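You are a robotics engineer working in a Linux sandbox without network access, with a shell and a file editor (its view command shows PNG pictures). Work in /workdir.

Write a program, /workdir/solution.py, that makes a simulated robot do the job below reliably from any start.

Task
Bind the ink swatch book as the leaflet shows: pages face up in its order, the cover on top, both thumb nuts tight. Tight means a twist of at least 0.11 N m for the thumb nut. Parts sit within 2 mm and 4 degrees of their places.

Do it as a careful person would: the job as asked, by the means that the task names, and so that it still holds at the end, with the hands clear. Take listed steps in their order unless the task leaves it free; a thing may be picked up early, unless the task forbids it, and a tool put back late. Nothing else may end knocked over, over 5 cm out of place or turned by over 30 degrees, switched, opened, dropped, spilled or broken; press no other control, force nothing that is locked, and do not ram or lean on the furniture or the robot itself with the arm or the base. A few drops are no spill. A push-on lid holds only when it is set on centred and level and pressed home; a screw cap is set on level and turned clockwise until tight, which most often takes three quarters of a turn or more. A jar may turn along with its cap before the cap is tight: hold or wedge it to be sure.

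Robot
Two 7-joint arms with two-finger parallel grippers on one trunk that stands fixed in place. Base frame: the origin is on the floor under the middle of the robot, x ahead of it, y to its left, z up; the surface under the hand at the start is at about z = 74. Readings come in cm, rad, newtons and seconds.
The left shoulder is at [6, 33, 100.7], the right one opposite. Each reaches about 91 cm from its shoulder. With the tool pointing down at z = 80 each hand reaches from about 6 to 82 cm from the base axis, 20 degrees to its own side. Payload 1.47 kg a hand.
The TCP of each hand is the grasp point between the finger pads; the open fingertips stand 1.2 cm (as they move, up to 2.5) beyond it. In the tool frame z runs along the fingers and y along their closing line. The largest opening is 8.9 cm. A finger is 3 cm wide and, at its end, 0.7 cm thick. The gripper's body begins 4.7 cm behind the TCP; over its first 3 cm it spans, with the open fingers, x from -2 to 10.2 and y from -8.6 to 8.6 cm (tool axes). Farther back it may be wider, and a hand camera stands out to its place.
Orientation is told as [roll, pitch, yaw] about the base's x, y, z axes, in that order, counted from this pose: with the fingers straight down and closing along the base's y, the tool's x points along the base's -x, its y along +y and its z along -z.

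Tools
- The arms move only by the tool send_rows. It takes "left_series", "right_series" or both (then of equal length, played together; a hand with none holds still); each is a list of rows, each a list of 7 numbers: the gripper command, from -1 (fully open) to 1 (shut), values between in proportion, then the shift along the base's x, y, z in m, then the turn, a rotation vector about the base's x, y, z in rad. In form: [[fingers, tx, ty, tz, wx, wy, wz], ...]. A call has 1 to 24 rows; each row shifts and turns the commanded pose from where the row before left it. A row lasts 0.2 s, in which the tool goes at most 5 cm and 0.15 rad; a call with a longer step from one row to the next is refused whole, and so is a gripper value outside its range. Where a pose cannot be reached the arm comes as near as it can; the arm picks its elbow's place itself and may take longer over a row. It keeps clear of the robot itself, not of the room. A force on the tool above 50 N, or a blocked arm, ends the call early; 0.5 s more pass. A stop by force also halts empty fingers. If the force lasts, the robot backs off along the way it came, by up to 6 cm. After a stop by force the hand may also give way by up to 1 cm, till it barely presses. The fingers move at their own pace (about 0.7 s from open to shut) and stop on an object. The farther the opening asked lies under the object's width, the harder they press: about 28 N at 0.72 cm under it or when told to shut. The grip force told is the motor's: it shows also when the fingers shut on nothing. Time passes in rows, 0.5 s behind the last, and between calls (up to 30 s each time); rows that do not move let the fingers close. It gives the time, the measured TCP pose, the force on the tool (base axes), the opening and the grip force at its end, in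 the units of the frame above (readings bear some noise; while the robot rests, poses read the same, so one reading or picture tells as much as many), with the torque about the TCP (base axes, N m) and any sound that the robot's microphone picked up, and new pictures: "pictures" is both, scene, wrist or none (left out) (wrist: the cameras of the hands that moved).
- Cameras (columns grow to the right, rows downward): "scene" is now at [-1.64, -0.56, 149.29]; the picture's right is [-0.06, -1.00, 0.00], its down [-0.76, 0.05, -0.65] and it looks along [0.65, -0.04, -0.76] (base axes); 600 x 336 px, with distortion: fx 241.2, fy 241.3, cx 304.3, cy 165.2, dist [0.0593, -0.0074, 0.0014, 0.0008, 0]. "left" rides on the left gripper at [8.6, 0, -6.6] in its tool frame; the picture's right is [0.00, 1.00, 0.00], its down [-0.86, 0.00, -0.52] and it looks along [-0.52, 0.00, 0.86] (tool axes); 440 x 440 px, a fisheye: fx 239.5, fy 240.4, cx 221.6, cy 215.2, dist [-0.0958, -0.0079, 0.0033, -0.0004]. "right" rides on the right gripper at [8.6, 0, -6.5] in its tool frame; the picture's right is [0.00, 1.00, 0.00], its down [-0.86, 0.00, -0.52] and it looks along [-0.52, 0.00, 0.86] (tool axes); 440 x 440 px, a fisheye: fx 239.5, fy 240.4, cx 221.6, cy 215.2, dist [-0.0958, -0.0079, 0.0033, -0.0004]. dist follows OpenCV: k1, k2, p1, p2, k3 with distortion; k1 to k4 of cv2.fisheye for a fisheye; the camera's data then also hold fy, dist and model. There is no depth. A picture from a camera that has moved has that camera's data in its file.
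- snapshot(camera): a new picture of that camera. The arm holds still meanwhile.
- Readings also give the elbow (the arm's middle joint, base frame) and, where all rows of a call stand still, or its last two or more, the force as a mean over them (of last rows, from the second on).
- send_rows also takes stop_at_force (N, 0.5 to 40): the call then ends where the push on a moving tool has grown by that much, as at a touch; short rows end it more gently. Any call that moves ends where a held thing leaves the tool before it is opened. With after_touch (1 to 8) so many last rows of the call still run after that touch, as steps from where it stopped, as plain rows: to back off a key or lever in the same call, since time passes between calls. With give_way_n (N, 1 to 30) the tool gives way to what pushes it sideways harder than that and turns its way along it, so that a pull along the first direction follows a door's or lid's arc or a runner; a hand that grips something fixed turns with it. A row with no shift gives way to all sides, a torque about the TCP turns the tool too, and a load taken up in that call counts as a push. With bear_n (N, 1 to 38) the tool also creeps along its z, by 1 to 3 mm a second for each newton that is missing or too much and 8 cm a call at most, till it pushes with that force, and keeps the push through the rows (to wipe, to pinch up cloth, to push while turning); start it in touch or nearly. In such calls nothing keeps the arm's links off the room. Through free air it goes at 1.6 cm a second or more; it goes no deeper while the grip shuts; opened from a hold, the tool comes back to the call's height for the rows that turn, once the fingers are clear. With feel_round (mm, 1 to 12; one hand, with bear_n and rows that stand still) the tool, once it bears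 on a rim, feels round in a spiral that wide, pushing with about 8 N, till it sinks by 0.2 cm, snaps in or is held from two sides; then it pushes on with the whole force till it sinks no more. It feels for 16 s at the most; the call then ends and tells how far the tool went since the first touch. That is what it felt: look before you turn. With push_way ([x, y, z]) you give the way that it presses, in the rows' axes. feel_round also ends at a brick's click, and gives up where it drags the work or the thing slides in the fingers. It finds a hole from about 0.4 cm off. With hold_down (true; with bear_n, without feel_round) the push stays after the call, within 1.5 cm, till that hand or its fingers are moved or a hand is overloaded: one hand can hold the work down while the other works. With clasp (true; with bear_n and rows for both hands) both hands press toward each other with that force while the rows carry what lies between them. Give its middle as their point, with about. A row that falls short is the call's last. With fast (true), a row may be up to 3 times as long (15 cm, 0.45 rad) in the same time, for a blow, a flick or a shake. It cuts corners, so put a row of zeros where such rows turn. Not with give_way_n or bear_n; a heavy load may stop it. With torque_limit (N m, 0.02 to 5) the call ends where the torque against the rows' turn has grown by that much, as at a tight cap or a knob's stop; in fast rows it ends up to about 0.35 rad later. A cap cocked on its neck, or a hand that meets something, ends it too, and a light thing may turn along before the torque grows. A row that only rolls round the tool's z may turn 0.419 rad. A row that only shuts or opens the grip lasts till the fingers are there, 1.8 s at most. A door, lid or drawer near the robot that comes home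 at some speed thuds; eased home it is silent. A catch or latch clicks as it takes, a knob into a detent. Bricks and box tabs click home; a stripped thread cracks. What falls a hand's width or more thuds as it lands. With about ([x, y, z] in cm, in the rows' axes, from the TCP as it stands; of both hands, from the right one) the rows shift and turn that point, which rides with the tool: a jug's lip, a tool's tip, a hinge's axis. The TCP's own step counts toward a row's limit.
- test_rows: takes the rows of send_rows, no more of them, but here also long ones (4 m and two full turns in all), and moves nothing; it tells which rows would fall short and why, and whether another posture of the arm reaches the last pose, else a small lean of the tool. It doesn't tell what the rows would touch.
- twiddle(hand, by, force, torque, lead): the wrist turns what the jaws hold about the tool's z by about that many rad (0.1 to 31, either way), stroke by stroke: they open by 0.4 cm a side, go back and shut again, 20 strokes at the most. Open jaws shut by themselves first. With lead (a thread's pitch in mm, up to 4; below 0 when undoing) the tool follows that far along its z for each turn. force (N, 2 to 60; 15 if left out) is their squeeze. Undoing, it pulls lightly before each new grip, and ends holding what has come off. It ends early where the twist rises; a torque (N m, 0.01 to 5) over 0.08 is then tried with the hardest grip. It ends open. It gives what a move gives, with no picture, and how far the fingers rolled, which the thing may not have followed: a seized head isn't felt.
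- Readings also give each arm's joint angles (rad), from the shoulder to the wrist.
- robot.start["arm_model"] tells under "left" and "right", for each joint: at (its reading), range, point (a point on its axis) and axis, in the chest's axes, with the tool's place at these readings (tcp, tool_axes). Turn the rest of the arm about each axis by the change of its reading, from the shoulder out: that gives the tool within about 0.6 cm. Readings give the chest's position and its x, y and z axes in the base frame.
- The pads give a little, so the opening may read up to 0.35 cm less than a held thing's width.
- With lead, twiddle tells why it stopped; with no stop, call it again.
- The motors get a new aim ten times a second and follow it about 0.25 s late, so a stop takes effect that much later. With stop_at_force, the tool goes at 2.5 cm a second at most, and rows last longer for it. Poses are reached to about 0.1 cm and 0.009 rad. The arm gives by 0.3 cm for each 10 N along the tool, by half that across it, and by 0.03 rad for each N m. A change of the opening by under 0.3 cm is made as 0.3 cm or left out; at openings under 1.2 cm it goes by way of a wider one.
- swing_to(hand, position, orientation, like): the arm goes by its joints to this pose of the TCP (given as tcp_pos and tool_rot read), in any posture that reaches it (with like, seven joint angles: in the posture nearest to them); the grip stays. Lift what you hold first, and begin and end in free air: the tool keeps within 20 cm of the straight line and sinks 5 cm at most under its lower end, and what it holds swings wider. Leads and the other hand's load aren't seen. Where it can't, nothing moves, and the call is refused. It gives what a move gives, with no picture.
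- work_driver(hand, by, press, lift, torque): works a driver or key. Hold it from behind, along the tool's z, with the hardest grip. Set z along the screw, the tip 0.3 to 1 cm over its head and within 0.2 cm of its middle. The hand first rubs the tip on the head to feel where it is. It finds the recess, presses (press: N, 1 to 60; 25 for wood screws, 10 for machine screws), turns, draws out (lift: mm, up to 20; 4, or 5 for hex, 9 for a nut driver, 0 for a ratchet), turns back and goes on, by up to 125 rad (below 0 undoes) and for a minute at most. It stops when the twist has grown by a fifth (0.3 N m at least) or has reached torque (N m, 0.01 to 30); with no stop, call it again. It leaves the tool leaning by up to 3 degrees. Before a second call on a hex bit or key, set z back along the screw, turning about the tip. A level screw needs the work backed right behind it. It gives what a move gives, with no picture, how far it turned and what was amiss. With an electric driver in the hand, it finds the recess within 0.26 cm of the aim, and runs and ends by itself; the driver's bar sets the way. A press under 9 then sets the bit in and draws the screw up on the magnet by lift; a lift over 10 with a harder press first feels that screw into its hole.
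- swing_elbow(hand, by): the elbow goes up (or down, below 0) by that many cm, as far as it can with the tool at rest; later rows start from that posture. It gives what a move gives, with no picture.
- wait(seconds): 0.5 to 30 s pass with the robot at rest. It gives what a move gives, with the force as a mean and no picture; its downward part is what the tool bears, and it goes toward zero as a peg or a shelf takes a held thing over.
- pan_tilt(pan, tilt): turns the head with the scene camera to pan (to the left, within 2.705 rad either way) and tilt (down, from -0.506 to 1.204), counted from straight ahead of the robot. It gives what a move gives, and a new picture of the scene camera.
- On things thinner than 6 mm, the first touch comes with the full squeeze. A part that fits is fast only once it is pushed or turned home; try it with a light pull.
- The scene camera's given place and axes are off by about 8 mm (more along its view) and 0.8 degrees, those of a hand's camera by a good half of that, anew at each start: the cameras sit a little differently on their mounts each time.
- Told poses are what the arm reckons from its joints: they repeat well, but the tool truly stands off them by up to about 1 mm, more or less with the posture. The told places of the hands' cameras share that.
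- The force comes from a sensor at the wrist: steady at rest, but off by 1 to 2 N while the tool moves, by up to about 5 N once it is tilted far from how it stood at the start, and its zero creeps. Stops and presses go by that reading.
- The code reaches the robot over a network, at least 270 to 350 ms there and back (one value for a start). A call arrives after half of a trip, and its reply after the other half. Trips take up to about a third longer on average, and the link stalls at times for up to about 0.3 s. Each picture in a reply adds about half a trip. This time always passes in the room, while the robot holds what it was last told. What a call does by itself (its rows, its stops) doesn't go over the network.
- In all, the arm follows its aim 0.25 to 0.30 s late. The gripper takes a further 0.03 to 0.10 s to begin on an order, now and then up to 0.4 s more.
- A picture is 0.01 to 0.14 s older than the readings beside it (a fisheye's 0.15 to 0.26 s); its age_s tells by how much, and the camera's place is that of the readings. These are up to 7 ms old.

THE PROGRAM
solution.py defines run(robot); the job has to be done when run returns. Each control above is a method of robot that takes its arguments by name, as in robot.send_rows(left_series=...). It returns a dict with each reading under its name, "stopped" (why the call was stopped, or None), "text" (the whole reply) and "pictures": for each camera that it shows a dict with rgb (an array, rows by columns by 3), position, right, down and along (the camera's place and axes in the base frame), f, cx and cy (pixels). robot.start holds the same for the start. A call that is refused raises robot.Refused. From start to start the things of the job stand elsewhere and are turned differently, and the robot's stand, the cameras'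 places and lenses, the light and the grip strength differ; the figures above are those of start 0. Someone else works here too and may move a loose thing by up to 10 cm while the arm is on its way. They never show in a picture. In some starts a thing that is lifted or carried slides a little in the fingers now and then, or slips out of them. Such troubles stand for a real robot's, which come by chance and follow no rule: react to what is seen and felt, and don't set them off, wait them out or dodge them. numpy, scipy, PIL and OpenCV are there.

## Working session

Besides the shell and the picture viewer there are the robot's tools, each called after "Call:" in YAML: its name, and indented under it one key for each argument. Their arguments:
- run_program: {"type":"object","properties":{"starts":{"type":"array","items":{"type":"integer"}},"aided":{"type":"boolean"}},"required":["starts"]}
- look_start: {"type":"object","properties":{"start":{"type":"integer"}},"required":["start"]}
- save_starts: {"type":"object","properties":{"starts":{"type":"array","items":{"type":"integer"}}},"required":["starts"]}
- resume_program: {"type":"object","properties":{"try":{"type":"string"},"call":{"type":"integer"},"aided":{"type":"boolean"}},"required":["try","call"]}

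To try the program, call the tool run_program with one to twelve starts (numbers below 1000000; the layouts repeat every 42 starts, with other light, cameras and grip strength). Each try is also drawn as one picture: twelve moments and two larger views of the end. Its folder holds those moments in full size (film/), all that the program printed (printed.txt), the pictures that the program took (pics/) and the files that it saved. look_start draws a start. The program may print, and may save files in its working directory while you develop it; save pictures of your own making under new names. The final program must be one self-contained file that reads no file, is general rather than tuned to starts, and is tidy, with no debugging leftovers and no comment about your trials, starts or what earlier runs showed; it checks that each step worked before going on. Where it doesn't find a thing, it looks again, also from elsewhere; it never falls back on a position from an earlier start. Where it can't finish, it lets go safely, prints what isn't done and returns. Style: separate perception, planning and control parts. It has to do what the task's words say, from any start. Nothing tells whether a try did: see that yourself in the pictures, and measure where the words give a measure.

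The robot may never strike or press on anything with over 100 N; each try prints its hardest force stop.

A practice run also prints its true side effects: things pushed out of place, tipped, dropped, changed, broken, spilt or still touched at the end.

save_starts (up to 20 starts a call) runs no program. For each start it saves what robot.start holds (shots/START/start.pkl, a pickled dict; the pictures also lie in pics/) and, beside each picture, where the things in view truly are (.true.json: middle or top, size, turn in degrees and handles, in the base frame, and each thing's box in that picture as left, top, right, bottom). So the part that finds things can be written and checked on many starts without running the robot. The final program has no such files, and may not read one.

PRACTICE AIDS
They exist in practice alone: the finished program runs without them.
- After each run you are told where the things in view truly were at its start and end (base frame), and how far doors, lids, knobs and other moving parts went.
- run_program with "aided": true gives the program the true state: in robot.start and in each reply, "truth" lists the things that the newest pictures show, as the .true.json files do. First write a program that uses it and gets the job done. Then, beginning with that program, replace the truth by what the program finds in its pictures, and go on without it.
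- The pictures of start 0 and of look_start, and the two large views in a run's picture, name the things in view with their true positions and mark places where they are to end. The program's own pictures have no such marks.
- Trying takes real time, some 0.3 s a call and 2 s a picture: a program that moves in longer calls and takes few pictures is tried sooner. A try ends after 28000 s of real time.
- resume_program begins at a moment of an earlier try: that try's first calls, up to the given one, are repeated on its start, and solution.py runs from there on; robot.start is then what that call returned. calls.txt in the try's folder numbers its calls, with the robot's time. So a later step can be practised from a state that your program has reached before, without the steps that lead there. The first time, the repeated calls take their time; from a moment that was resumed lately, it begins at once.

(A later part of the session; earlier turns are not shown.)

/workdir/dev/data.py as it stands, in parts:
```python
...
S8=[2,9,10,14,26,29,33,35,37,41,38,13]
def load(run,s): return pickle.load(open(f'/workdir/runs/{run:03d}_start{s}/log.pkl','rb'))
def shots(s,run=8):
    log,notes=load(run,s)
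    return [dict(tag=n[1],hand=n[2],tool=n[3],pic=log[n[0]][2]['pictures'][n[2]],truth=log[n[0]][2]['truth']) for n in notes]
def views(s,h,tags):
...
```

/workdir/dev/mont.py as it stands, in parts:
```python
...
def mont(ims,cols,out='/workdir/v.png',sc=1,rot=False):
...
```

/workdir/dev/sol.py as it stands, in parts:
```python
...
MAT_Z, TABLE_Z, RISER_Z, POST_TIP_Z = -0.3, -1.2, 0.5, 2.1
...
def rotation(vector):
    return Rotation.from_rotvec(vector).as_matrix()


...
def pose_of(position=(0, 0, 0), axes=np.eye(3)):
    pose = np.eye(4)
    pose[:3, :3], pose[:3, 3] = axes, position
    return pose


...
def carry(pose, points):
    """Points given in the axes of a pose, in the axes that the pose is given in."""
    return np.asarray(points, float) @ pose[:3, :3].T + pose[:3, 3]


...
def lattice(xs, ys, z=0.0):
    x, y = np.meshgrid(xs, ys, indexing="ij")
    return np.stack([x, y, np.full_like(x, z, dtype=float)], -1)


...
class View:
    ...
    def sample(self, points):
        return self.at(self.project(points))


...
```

```bash
cd /workdir/dev; cat src/b_see.py; cat src/c_nut.py
```

```text
# =============================================================================
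# Perception
# =============================================================================

# Points on the edges of a thing, the edges' directions, the way out of the surface
# that each edge bounds, that surface's colour, and the height of the wall under the edge.
Edges = namedtuple("Edges", "points tangents outward colours walls")


def tint(rgb):
    """Two log colour ratios and the log brightness."""
    red, green, blue = np.moveaxis(np.log(np.maximum(rgb, 0) + 6.0), -1, 0)
    return np.stack([red - green, blue - green, (red + green + blue) / 3], -1)


def likeness(rgb, colour, slack=1.0):
    """From 0 to 1, how much pixels look like a colour in any shade."""
    apart = (tint(rgb) - tint(np.asarray(colour, float))) / (np.array([0.13, 0.2, 0.5]) * slack)
    return np.exp(-0.5 * np.sum(apart ** 2, -1))


class View:
    """A hand camera's fisheye picture with the place it was taken from."""

    def __init__(self, picture, tool, opening, mount=np.eye(4)):
        axes = np.column_stack([picture["right"], picture["down"], picture["along"]])
        self.told = pose_of(picture["position"], rotation(rotation_vector(axes)))
        self.focal = np.array([picture["f"], picture["fy"]])
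        self.centre = np.array([picture["cx"], picture["cy"]])
        self.lens = np.r_[picture["dist"][::-1], 1.0]
        self.tool, self.opening = tool, opening
        self.rgb = np.asarray(picture["rgb"], np.float32)
        self.remount(mount)
        self.balance(self.rgb[self.free > 0], COLOURS["table"])

    def remount(self, mount):
        """Corrects the camera's told place and masks the rim and the gripper."""
        self.pose = self.told @ mount
        self.free = np.zeros(self.rgb.shape[:2], np.uint8)
        lit = cv2.medianBlur((self.rgb.max(-1) > 12).astype(np.uint8), 5)
        cv2.fillConvexPoly(self.free, cv2.convexHull(cv2.findNonZero(lit)), 1)
        for box in gripper_boxes(self.opening):
            corners = self.project(carry(self.tool, box)).round().astype(np.int32)
            cv2.fillConvexPoly(self.free, cv2.convexHull(corners), 0)
        self.free = cv2.erode(self.free, np.ones((7, 7), np.uint8), borderValue=0)

    def balance(self, samples, colour):
        self.rgb = self.rgb * (np.array(colour) / np.maximum(np.median(samples, 0), 1)).astype(np.float32)

    def balance_on_mat(self, board):
        spots = lattice(np.arange(-15, 12, 0.5), np.arange(-26, 26, 0.5), MAT_Z)
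        rgb, seen = self.sample(carry(board, spots[(outside(FRAME, spots) > 1) & (outside(MAT, spots) < -0.7)]))
        if seen.sum() > 150:
            hues = tint(rgb[seen])[:, :2]
            spread = np.linalg.norm(hues - np.median(hues, 0), axis=1)
            self.balance(rgb[seen][spread <= np.median(spread)], COLOURS["mat"])

    def project(self, points, pose=None):
        pose = self.pose if pose is None else pose
        local = (points - pose[:3, 3]) @ pose[:3, :3]
        angle = np.arctan2(np.hypot(local[..., 0], local[..., 1]), local[..., 2]).clip(0, 1.5)
        radius = angle * np.polyval(self.lens, angle ** 2)
        return unit(local[..., :2]) * radius[..., None] * self.focal + self.centre

    def at(self, pixels):
        """The colours at pixels, and which of them show the room."""
        shape = pixels.shape[:-1]
        table = pixels.reshape(shape[0], -1, 2).astype(np.float32)
        return (cv2.remap(self.rgb, table, None, cv2.INTER_LINEAR).reshape(*shape, 3),
                cv2.remap(self.free, table, None, cv2.INTER_NEAREST).reshape(shape) > 0)

    def sample(self, points):
        return self.at(self.project(points))


# ---- Fitting known outlines to the edges in pictures

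def rect_edges(rect, colour, z=0.0, hollow=False, wall=0.0, spacing=0.4):
    points, outward = [], []
    for normal, along, across, extent in ((X, Y, rect.depth, rect.length), (Y, X, rect.length, rect.depth)):
        for side, step in product((1, -1), np.linspace(-1, 1, max(4, int(extent / spacing)))):
            points.append([rect.x, 0, z] + side * normal * across / 2 + along * step * (extent / 2 - 0.25))
            outward.append(side * normal * (-1 if hollow else 1))
    return plane_edges(np.array(points), np.array(outward), colour, wall)


def ring_edges(centre, radius, colour, count, hollow=False):
    return plane_edges(centre + radius * circle(count), circle(count) * (-1 if hollow else 1), colour, 0.0)


def plane_edges(points, outward, colour, wall):
    count = len(points)
    return Edges(points, np.cross(Z, outward), outward, np.tile(COLOURS[colour], (count, 1)), np.full(count, wall))


def joined(*parts):
    return Edges(*(np.concatenate(field) for field in zip(*parts)))


def sheet_edges(sheet):
    holes = [ring_edges([sheet.outline.depth / 2 - HOLE_INSET, y, 0], HOLE_RADIUS, sheet.name, 10, hollow=True)
             for y in (POST_Y, -POST_Y)]
    return joined(rect_edges(sheet.outline, sheet.name, wall=SHEET_THICKNESS), rect_edges(sheet.label, "paper"), *holes)


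FRAME_EDGES = rect_edges(FRAME, "wood", spacing=0.3)
BOARD_EDGES = joined(FRAME_EDGES, rect_edges(MAT, "mat", MAT_Z, spacing=1.5))
EMPTY_BOARD_EDGES = joined(BOARD_EDGES, rect_edges(POCKET, "wood", hollow=True))


class EdgeMatch:
    """Where one picture shows the edges of a thing, sought within `reach` pixels of a guess."""

    STEP, MARGIN = 0.5, 6

    def __init__(self, view, edges, pose, reach, hidden=None):
        eye = carry(inverse(pose), view.pose[:3, 3])
        wall_in_sight = np.sum((eye - edges.points) * edges.outward, 1) > 0
        points = edges.points - np.outer(wall_in_sight * edges.walls / 2, Z)
        pixels, ahead, beyond = (view.project(carry(pose, points + 0.01 * way))
                                 for way in (0, edges.tangents, edges.outward))
        along = unit(ahead - pixels)
        normals = along[:, ::-1] * [1, -1]
        normals *= np.sign(np.sum(normals * (beyond - pixels), 1))[:, None]

        count = int(reach / self.STEP) + self.MARGIN
        offsets = np.arange(-count, count + 1) * self.STEP
        lines = pixels[:, None] + normals[:, None] * offsets[:, None]
        profile = np.mean([view.at(lines + side * along[:, None])[0] for side in (-1, 0, 1)], 0)
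        slope = np.linalg.norm(gaussian_filter1d(profile, 1.5, axis=1, order=1), axis=2) / self.STEP
        like = likeness(profile, edges.colours[:, None], slack=1.6)
        within, without = np.roll(like, self.MARGIN - 1, 1), np.roll(like, 1 - self.MARGIN, 1)
        before, after = np.roll(slope, 1, 1), np.roll(slope, -1, 1)
        score = np.sqrt(slope) * (within - without) * (slope > np.maximum(before, after)) * (slope > 2.5)
        score[:, np.abs(offsets) > reach] = 0
        best = np.arange(len(points)), score.argmax(1)
        bend = np.minimum(before[best] - 2 * slope[best] + after[best], -1e-6)
        offset = offsets[best[1]] + self.STEP * (before[best] - after[best]) / (2 * bend)

        in_sight = view.at(pixels)[1]
        if hidden is not None:
            in_sight &= ~hidden(view, carry(pose, points))
        found = in_sight & (score[best] > 0.3)
        self.view, self.in_sight = view, in_sight.sum()
        self.points, self.normals = points[found], normals[found]
        self.pixels = (pixels + normals * offset[:, None])[found]

    def misses(self, pose, camera=None):
        return np.sum((self.view.project(carry(pose, self.points), camera) - self.pixels) * self.normals, 1)


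def agreement(matches, pose):
    """The share of the edge points in sight that lie on an edge in the pictures."""
    hits = sum(np.sum(np.abs(match.misses(pose)) < 1.0) for match in matches)
    return hits / max(sum(match.in_sight for match in matches), 25)


def robust_solution(misses, start):
    return least_squares(misses, start, loss="cauchy", f_scale=0.5, x_scale="jac", max_nfev=40).x


LEVEL = np.array([3, 3, 3, 1e-4, 1e-4, 1.0])
FREE = np.array([3, 3, 3, 0.3, 0.3, 1.0])


def fit_pose(views, edges, guess, leeway, reaches=(8, 4, 2, 2), hidden=None):
    """Refines a pose, with this leeway along and about its axes; gives it and the agreement."""
    change = np.zeros(6)
    for reach in reaches:
        matches = [EdgeMatch(view, edges, guess @ nudge(change * leeway), reach, hidden) for view in views]

        def misses(trial):
            pose = guess @ nudge(trial * leeway)
            return np.concatenate([match.misses(pose) * 2 / reach for match in matches] + [0.3 * trial])

        change = robust_solution(misses, change)
    pose = guess @ nudge(change * leeway)
    return pose, agreement(matches, pose)


def calibrate(views, board):
    """From views of the empty board: how the camera sits on its mount, the board's pose, the agreement."""
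    leeway = np.r_[LEVEL, 1, 1, 1, 0.02, 0.02, 0.02]
    matches = []
    for view in views:
        pose = find_frame([view], board[2, 3], near=board)
        if pose is not None:
            matches.append(EdgeMatch(view, EMPTY_BOARD_EDGES, pose, 2))
    if len(matches) < 3:
        return np.eye(4), board, 0.0

    def misses(trial, softness):
        pose, mount = board @ nudge((trial * leeway)[:6]), nudge((trial * leeway)[6:])
        return np.concatenate([m.misses(pose, m.view.told @ mount) / softness for m in matches] + [0.3 * trial])

    change = np.zeros(12)
    for softness, reach in ((10, 5), (2, 3), (1, 2), (1, 2)):
        change = robust_solution(lambda trial: misses(trial, softness), change)
        pose, mount = board @ nudge((change * leeway)[:6]), nudge((change * leeway)[6:])
        for view in views:
            view.remount(mount)
            view.balance_on_mat(pose)
        matches = [EdgeMatch(view, EMPTY_BOARD_EDGES, pose, reach) for view in views]
    return mount, pose, agreement(matches, pose)


# ---- Finding things in a map of the work surface

class SurfaceMap:
    """Pictures laid out flat on a level plane."""

    CELL = 0.25

    def __init__(self, views, centre, half_size):
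        xs, ys = (centre[k] + np.arange(-half_size[k], half_size[k], self.CELL) for k in (0, 1))
        self.points = lattice(xs, ys, centre[2])
        self.rgb = np.zeros(self.points.shape, np.float32)
        nearest = np.full(self.points.shape[:2], np.inf)
        for view in views:
            rgb, seen = view.sample(self.points)
            distance = np.linalg.norm(self.points - view.pose[:3, 3], axis=-1)
            better = seen & (distance < nearest)
            self.rgb[better], nearest[better] = rgb[better], distance[better]
        self.seen = np.isfinite(nearest)

    def match(self, zones, yaws):
        """The best level pose of a pattern of zones (colour, rectangle, cut-out, weight), and its score."""
        steps = np.arange(-40, 41) * self.CELL
        layers = {name: np.where(self.seen, likeness(self.rgb, COLOURS[name], 1.3), 0.2).astype(np.float32)
                  for name in {zone[0] for zone in zones}}
        best_pose, best_score = None, -np.inf
        for yaw in yaws:
            spots = lattice(steps, steps) @ rotation(yaw * Z)
            score = 0
            for name, rect, cut, weight in zones:
                kernel = np.clip(0.5 - outside(rect, spots) / self.CELL, 0, 1)
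                if cut is not None:
                    kernel *= np.clip(0.5 + outside(cut, spots) / self.CELL, 0, 1)
                score = score + cv2.filter2D(layers[name], -1, kernel * weight / kernel.sum(),
                                             borderType=cv2.BORDER_CONSTANT)
            if score.max() > best_score:
                spot = self.points[np.unravel_index(score.argmax(), score.shape)]
                best_pose, best_score = pose_of(spot, rotation(yaw * Z)), score.max()
        return best_pose, best_score


def find_frame(views, height, near=None):
    """The pose of the empty binding frame, or None."""
    zones = [("wood", FRAME, POCKET, 0.45), ("plate", POCKET, None, 0.35), ("mat", grown(FRAME, 1.2), FRAME, 0.2)]
    if near is None:
        surface, yaws = SurfaceMap(views, (60, 0, height), (30, 45)), np.arange(-1.5, 1.51, 0.075)
    else:
        surface, yaws = SurfaceMap(views, near[:3, 3], (12, 14)), yaw_of(near) + np.array([-0.04, 0, 0.04])
    guess, score = surface.match(zones, yaws)
    if score < 0.35:
        return None
    for view in views:
        view.balance_on_mat(guess)
    edges = joined(FRAME_EDGES, rect_edges(POCKET, "wood", hollow=True))
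    pose, quality = fit_pose(views, edges, guess, LEVEL, reaches=(16, 8, 4, 2))
    return pose if quality > 0.6 else None


def find_sheet(views, sheet, board, near=None):
    """The pose of a sheet that lies face up, or None."""
    zones = [(sheet.name, sheet.outline, sheet.label, 0.65), ("paper", sheet.label, None, 0.35),
             (sheet.name, grown(sheet.outline, 0.8), sheet.outline, -0.3), (sheet.name, sheet.label, None, -0.2)]
    centre, half_size = (board[:3, 3], (28, 42)) if near is None else (near[:3, 3], (12, 12))
    surface = SurfaceMap(views, centre + (RISER_Z * Z if near is None else 0), half_size)
    guess, score = surface.match(zones, yaw_of(board) + np.arange(72) * np.pi / 36)
    if score < 0.3:
        return None
    edges = sheet_edges(sheet)
    pose, _ = fit_pose(views, edges, guess, LEVEL, reaches=(8, 4))
    pose, quality = fit_pose(views, edges, pose, FREE, reaches=(5, 3, 2))
    if quality < 0.55:
        return None
    return spine_forward(views, sheet, pose) if sheet.label.x == 0 else pose


def spine_forward(views, sheet, pose):
    """Of a pose and its half turn, the one whose holes lie where the pictures show them."""
    holes = np.concatenate([[sheet.outline.depth / 2 - HOLE_INSET, y, 0] + 0.12 * circle(6) for y in (POST_Y, -POST_Y)])

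    def card_at_holes(trial):
        samples = [view.sample(carry(trial, holes)) for view in views]
        return sum(np.where(seen, likeness(rgb, COLOURS[sheet.name], 1.5), 0.5).sum() for rgb, seen in samples)

    return min((pose, pose @ pose_of(axes=rotation(np.pi * Z))), key=card_at_holes)


# ---- Thumb nuts

def brassiness(rgb):
    """From 0 to 1, how much pixels look like brass, which is yellower than wood or card in any light."""
    redness, blueness, _ = np.moveaxis(tint(rgb), -1, 0)
    return np.clip((-0.33 - blueness) / 0.2, 0, 1) * (redness < 0.9)


def spot_nuts(views, board):
    """Rough places of the nuts that the pictures show, the clearest first."""
    surface = SurfaceMap(views, carry(board, (BOARD.x, 0, 0)), (32, 45))
    disc = cv2.getStructuringElement(cv2.MORPH_ELLIPSE, (7, 7)).astype(np.float32)
    share = cv2.filter2D(brassiness(surface.rgb) * surface.seen, -1, disc / disc.sum())
    count, labels = cv2.connectedComponents((share > 0.5).astype(np.uint8))
    blobs = [labels == k for k in range(1, count)]
    blobs = sorted((blob for blob in blobs if 0.5 < blob.sum() * surface.CELL ** 2 < 12), key=lambda b: -share[b].max())
    return [surface.points[blob].mean(0) for blob in blobs]


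class NutPatch:
    """The part of a picture round a nut, to compare with the silhouette of a pose."""

    HEAD = np.concatenate([NUT_RADIUS * circle(16) + side * NUT_HEAD / 2 * Z for side in (1, -1)])
    COLLAR = np.concatenate([COLLAR_RADIUS * circle(12) - depth * Z for depth in (0, NUT_HEAD / 2 + COLLAR_HEIGHT)])
    FACES = ((1, NUT_HEAD / 2), (-1, NUT_HEAD / 2 + COLLAR_HEIGHT))

    def __init__(self, view, place, radius):
        half = int(radius * view.focal[0] / np.linalg.norm(place - view.pose[:3, 3]))
        steps = np.arange(-half, half + 1.0, 1.5)
        pixels = lattice(steps, steps)[..., :2] + view.project(place)
        rgb, seen = view.at(pixels)
        brass = brassiness(rgb) * seen
        solid = cv2.morphologyEx(brass, cv2.MORPH_CLOSE, cv2.getStructuringElement(cv2.MORPH_ELLIPSE, (11, 11)))
        brightness = rgb[..., 0] / (np.median(rgb[..., 0][brass > 0.5]) if np.any(brass > 0.5) else 255)
        dark = np.clip((0.8 - brightness) / 0.5, 0, 1) * (cv2.erode(solid, np.ones((5, 5))) > 0.5)
        self.view, self.pixels = view, pixels[seen].astype(np.float32)
        self.brass, self.dark = np.maximum(brass, dark)[seen], dark[seen]

    def covered(self, points):
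        hull = cv2.convexHull(self.view.project(points).astype(np.float32))[:, 0]
        normals = unit(np.roll(hull, -1, 0) - hull)[:, ::-1] * np.float32([1, -1])
        distance = (normals @ self.pixels.T - np.sum(normals * hull, 1)[:, None]).max(0)
        return np.clip(0.5 - distance / 3, 0, 1)

    def misses(self, pose):
        body = np.maximum(self.covered(carry(pose, self.HEAD)), self.covered(carry(pose, self.COLLAR)))
        eye = unit(carry(inverse(pose), self.view.pose[:3, 3]))
        side, height = self.FACES[int(eye[2] < 0)]
        bore = self.covered(carry(pose, HOLE_RADIUS * circle(10) + side * height * Z)) * min(1, 2 * abs(eye[2]))
        return np.concatenate([body - self.brass, bore - self.dark])


def fit_nut(patches, guess, leeway):
    """Refines a nut's pose; gives it and the mismatch as a share of the brass in sight."""
    def misses(trial):
        pose = guess @ nudge((trial - 1) * leeway)
        return np.concatenate([patch.misses(pose) for patch in patches] + [2 * (trial - 1)])

    result = least_squares(misses, np.ones(6), diff_step=0.01, max_nfev=12, ftol=1e-3)
    return guess @ nudge((result.x - 1) * leeway), 2 * result.cost / max(sum(p.brass.sum() for p in patches), 1)


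def nut_patches(views, place, radius):
    return [patch for patch in (NutPatch(view, place, radius) for view in views) if patch.brass.sum() > 60]


def measure_nut(views, place):
    """The pose of the nut near a place, however it lies, from close pictures; or None."""
    patches = nut_patches(views, place, 2.6)
    if len(patches) < 2:
        return None
    place = fit_nut(patches, pose_of(place), np.array([1, 1, 1, 0, 0, 0]))[0][:3, 3]
    patches = nut_patches(views, place, 1.7)
    if len(patches) < 2:
        return None
    tips = [0 * X, np.pi * X] + [angle * axis for angle in (0.8, 1.6) for axis in circle(6)] + list(2.4 * circle(3))
    leeway = np.array([1, 1, 1, 1, 1, 0])
    fits = [fit_nut(patches, pose_of(place, rotation(tip)), leeway) for tip in tips]
    pose, mismatch = min(fits, key=lambda fit: fit[1])
    return pose if mismatch < 0.35 else None
```

```bash
cd /workdir/dev; cat build.sh rec.py collect.py data.py mont.py; nproc; free -g
```

```text
#!/bin/bash
cd /workdir/dev; cat src/[a-z]_*.py > sol.py


# ---- development only: recording proxy
import pickle as _pk, time as _tm
class _Rec:
    def __init__(s, robot):
        s._r = robot; s.start = robot.start; s.Refused = robot.Refused; s.log = [('start', {}, robot.start)]; s.notes = []
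    def __getattr__(s, name):
        def call(**kw):
            try: o = getattr(s._r, name)(**kw)
            except s.Refused as e:
                s.log.append((name, kw, {'refused': str(e)})); raise
            s.log.append((name, kw, o)); return o
        return call
    def note(s, *a): s.notes.append((len(s.log) - 1,) + a)
    def save(s): _pk.dump((s.log, s.notes), open('log.pkl', 'wb'))
import numpy as np, cv2
from scipy.spatial.transform import Rotation
DOWN=np.diag([-1.,1,-1])
def rot(v): return Rotation.from_rotvec(v).as_matrix()
def rotvec(m): return Rotation.from_matrix(m).as_rotvec()
def pose(p,R=np.eye(3)):
    T=np.eye(4);T[:3,:3]=R;T[:3,3]=p;return T
def tool(p,yaw,lean=0.): return pose(p,rot([0,0,yaw])@rot([0,lean,0])@DOWN)
class Arm:
    def __init__(s,robot,name):
        s.robot=robot;s.name=name;s.side=1 if name=='left' else -1;s.read=robot.start;s.aim=s.pose();s.opening=8.87
        s.shoulder=np.array([6,33*s.side,100.7])
    def pose(s): return pose(s.read[s.name+'_tcp_pos'],Rotation.from_euler('xyz',s.read[s.name+'_tool_rot']).as_matrix()@DOWN)
    def stretch(s,T):
        d=(s.shoulder-T[:3,3])@T[:3,:3]; return np.hypot(np.hypot(d[0],d[1])-7.6,d[2]+24.7)
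    def split(s,T):
        x,y,z,w=Rotation.from_matrix(T[:3,:3]@DOWN).as_quat()
        yaw=s.side*((s.side*2*np.arctan2(z,w)+.4)%(2*np.pi)-.4)
        return np.r_[T[:3,3],rotvec(T[:3,:3]@DOWN@rot([0,0,-yaw]))[:2],yaw]
    def pull(s,T):
        T=T.copy()
        while s.stretch(T)>63.3:
            d=(s.shoulder-T[:3,3])[:2];T[:2,3]+=.3*d/np.linalg.norm(d)
        return T
    def move(s,T,step=4.5):
        a,b=s.split(s.aim),s.split(T)
        n=int(max(1,np.ceil(np.linalg.norm((b-a)[:3])/step),np.ceil(np.linalg.norm((b-a)[3:])/.13)))
        rows=[];prev=s.aim
        for k in range(1,n+1):
            c=a+(b-a)*k/n;P=pose(c[:3],rot([c[3],c[4],0])@rot([0,0,c[5]])@DOWN)
            rows.append([float(v) for v in [1-2*s.opening/8.87,*(P[:3,3]-prev[:3,3])/100,*rotvec(P[:3,:3]@prev[:3,:3].T)]]);prev=P
        for k in range(0,n,24): s.read=s.robot.send_rows(**{s.name+'_series':rows[k:k+24]})
        s.aim=T;P=s.pose()
        if s.read['stopped'] or np.linalg.norm(P[:3,3]-T[:3,3])>.3 or np.linalg.norm(rotvec(P[:3,:3]@T[:3,:3].T))>.03:
            print('short',s.name,b.round(2),s.read['stopped'],[l for l in s.read['text'].split('\n') if 'reach' in l]);s.aim=P
    def look(s,tag): 
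        o=s.robot.snapshot(camera=s.name); s.robot.note(tag,s.name,s.pose(),s.read[s.name+'_joint angles']); return o
def run(robot):
    robot=_Rec(robot)
    try:
        A=[Arm(robot,n) for n in ('left','right')]
        T={}
        for a in A:
            a.move(tool([48,24*a.side,100],.3*a.side)); o=a.look('home')
            for t in o['truth']: T[t['name'],tuple(t['centre'])]=t
        F=[np.array(t['centre'])+[11.55,18,-.6] for t in T.values() if t['name'].startswith('gold')][0]
        nuts=[np.array(t['centre']) for t in T.values() if t['name']=='thumb nut']
        A[1].move(tool([38,-36,102],-.3))
        for a in A:
            s=a.side
            for tag,off,h,lean in [('leaf',[-4,0,19],.3,-.6),('cal',[0,0,8],.5,0),('cal',[0,0,7.5],1.57,-.4),('cal',[0,0,7.5],1.57,.5),('cal',[0,0,8],2.7,0),('cal',[0,0,8],3.8,.3),('over',[0,15,17],1.57,0),('over',[1,17,17],.3,0)]:
                a.move(a.pull(tool(F+np.array(off)*[1,s,1],h*s,lean))); a.look(tag)
            for n in nuts:
                if (n[1]>0)==(s>0):
                    for h in ((.4,1.8,3.2) if n[0]<F[0]+4 else (.3,1.2)):
                        a.move(a.pull(tool([n[0]+2*np.cos(h*s),n[1]+2*np.sin(h*s),79.6],h*s))); o=a.look('nut')
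                        n=min([np.array(t['centre']) for t in o['truth'] if t['name']=='thumb nut']+[n+99],key=lambda c:np.linalg.norm(c-n))
                        if n[2]>99: n=n-99
            if s>0: a.move(tool([38,36*s,102],.3*s))
    finally: robot.save()
import pickle,glob,numpy as np
np.set_printoptions(precision=3,suppress=True,linewidth=170)
S8=[2,9,10,14,26,29,33,35,37,41,38,13]
def load(run,s): return pickle.load(open(f'/workdir/runs/{run:03d}_start{s}/log.pkl','rb'))
def shots(s,run=8):
    log,notes=load(run,s)
    return [dict(tag=n[1],hand=n[2],tool=n[3],pic=log[n[0]][2]['pictures'][n[2]],truth=log[n[0]][2]['truth']) for n in notes]
def views(s,h,tags):
    import sol
    cal=pickle.load(open('/workdir/dev/cal.pkl','rb'))
    if (s,h) not in cal: return [],None
    m,B=cal[s,h]; V=[]
    for q in shots(s):
        if q['hand']==h and q['tag'] in tags:
            v=sol.View(q['pic'],q['tool'],8.87,m); v.balance_on_mat(B); v.truth=q['truth']; v.tag=q['tag']; V.append(v)
    return V,B
import sys,cv2,numpy as np,pickle
def mont(ims,cols,out='/workdir/v.png',sc=1,rot=False):
    ims=[cv2.resize(np.ascontiguousarray(i[::-1,::-1] if rot else i),None,fx=sc,fy=sc,interpolation=cv2.INTER_CUBIC) for i in ims]
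    H=max(i.shape[0] for i in ims);W=max(i.shape[1] for i in ims)
    rows=(len(ims)+cols-1)//cols
    M=np.zeros((rows*H,cols*W,3),np.uint8)
    for k,i in enumerate(ims):
        if i.ndim==2:i=np.dstack([i]*3)
        M[k//cols*H:k//cols*H+i.shape[0],k%cols*W:k%cols*W+i.shape[1]]=i
    cv2.imwrite(out,M[:,:,::-1])
2
               total        used        free      shared  buff/cache   available
Mem:               3           0           3           0           0           3
Swap:              0           0           0
```

View /workdir/start0/pics/000_scene.png

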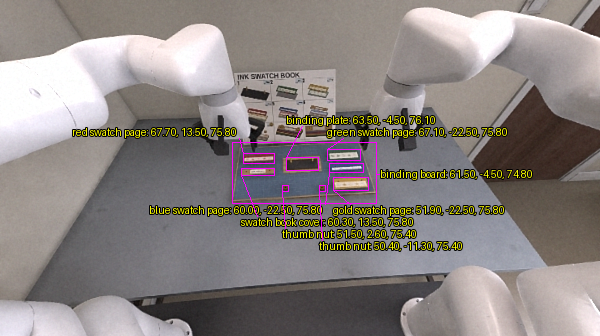

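```bash
cd /workdir/dev; cat > /tmp/a.py <<'E'
import sys; sys.path.insert(0,'/workdir/dev')
from data import *; from mont import mont
ims=[]
for s in S8[:6]:
    for q in shots(s):
        if q['tag']=='leaf' and q['hand']=='left': ims.append(q['pic']['rgb'])
mont(ims,3,sc=1.2,rot=False)
E
python3 /tmp/a.py
```

```text
(no output)
```

View /workdir/v.png

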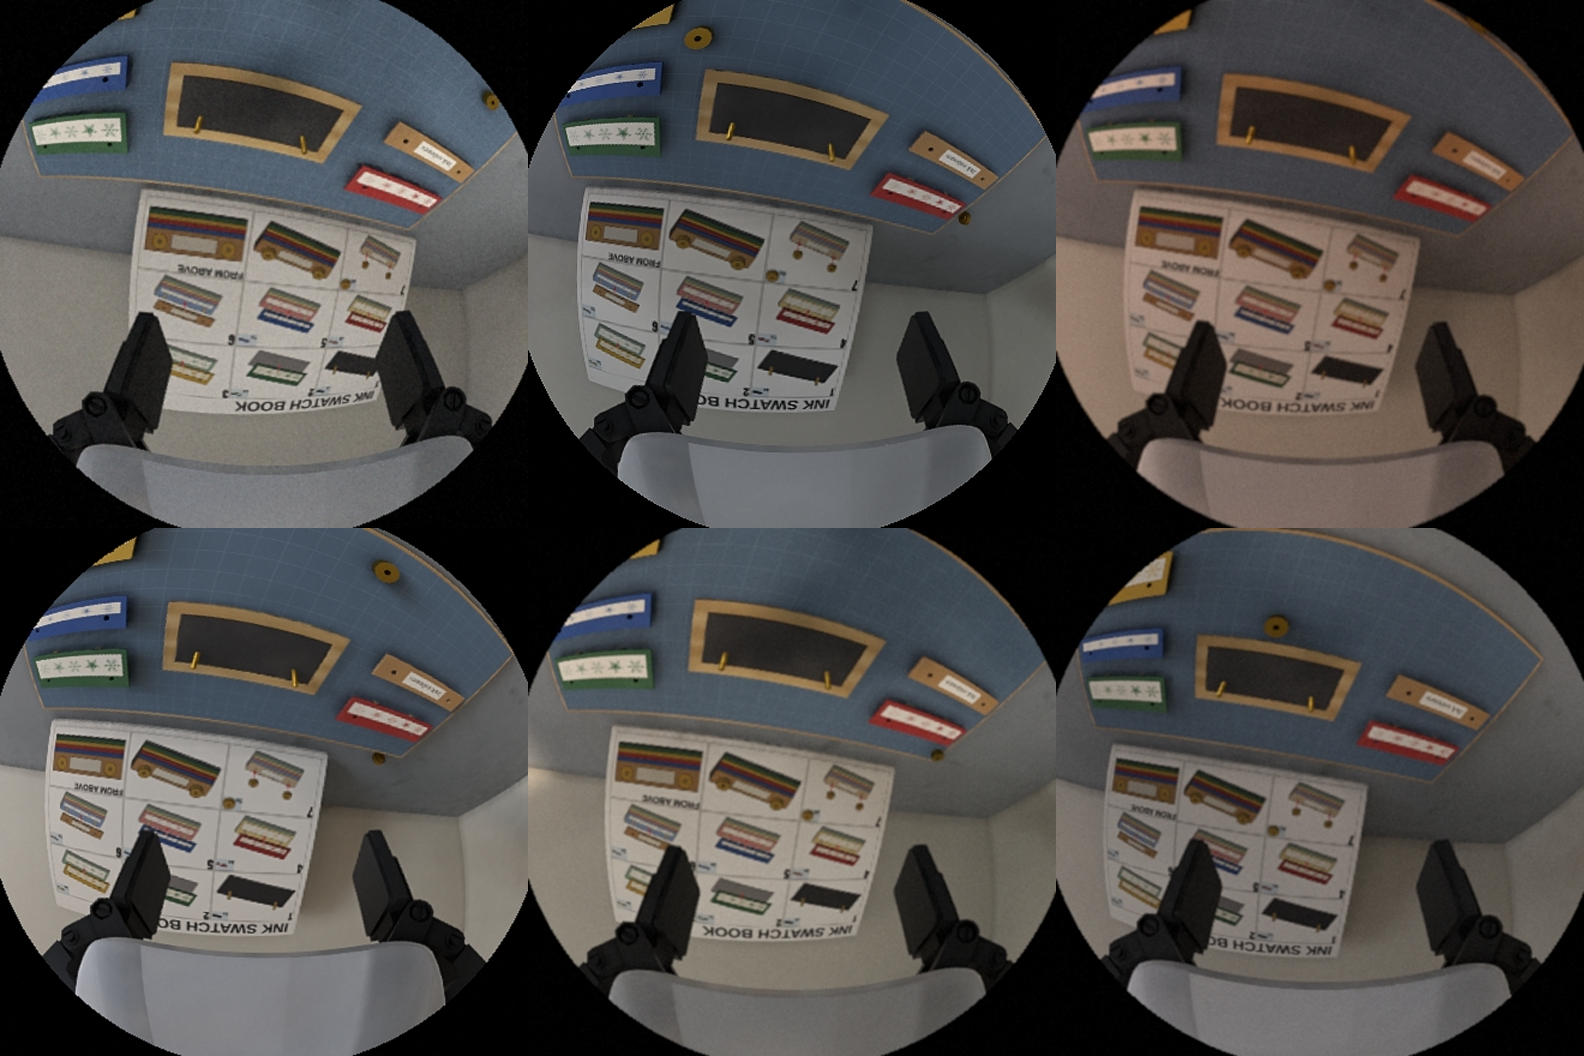

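```bash
cd /workdir/dev; ./build.sh; cat > /tmp/a.py <<'E'
import sys; sys.path.insert(0,'/workdir/dev')
from data import *; from mont import mont
from sol import *
ims=[]
for s in S8[:6]:
    V,B=views(s,'right',['leaf'])
    P=B@pose_of([15,0,TABLE_Z],rotation(-0.96*Y))
    pts=lattice(np.arange(34,-3,-.1),np.arange(30,-28,-.1))
    rgb,seen=V[0].sample(carry(P,pts))
    ims.append((rgb*(.4+.6*seen[...,None])).clip(0,255).astype(np.uint8))
mont(ims,3,sc=.9)
log,_=load(8,2)
am=log[0][2]['arm_model']['left']
print([j['range'] for j in am['joints']] if 'joints' in am else am)
print([t for t in V[0].truth if 'leaf' in t['name'] or 'nut' in t['name'] or 'plate' in t['name']])
E
python3 /tmp/a.py
```

```text
{'at': [1.32401, -0.60929, -0.91193, 2.24921, -0.48468, 1.32662, -2.50717], 'range': [[-3.05433, 3.05433], [-2.02458, 2.05949], [-3.05433, 3.05433], [-0.05236, 3.15905], [-3.05433, 3.05433], [-1.65806, 3.10669], [-3.05433, 3.05433]], 'point': [[6.0, 33.0, 0.0], [6.0, 33.0, 0.0], [1.91, 49.26, 24.03], [6.57, 47.72, 25.87], [36.78, 29.88, 24.24], [36.78, 29.88, 24.24], [42.88, 25.35, 14.53]], 'axis': [[0.0, 0.0, -1.0], [0.9697, 0.2442, 0.0], [0.1398, -0.5549, -0.8201], [0.4353, 0.7783, -0.4525], [-0.7801, 0.577, 0.2419], [0.5946, 0.8041, -0.0004], [0.0003, 0.0003, 1.0]], 'slides': [False, False, False, False, False, False, False], 'tcp': [42.88, 25.35, -0.45], 'tool_axes': [[-1.0, 0.0023, 0.0003], [0.0023, 1.0, -0.0003], [-0.0003, -0.0003, -1.0]]}
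[{'name': 'thumb nut', 'centre': [46.4, 7.8, 75.0], 'size': [2.1, 2.1, 1.1], 'yaw': 92.0, 'tilt': 90, 'foot_top_z': [73.7, 76.3]}, {'name': 'thumb nut', 'centre': [57.2, 9.9, 75.4], 'size': [2.1, 2.1, 1.1], 'yaw': 102.0, 'tilt': 0, 'foot_top_z': [74.9, 76.0]}, {'name': 'binding plate', 'centre': [63.5, 10.5, 76.1], 'size': [13.2, 5.7, 2.4], 'yaw': -90.0, 'tilt': 0, 'foot_top_z': [74.9, 77.3]}, {'name': 'swatch book leaflet', 'centre': [89.3, 7.1, 87.3], 'size': [42.0, 19.3, 26.5], 'yaw': -90.0, 'tilt': 0, 'foot_top_z': [74.0, 100.5]}]
```

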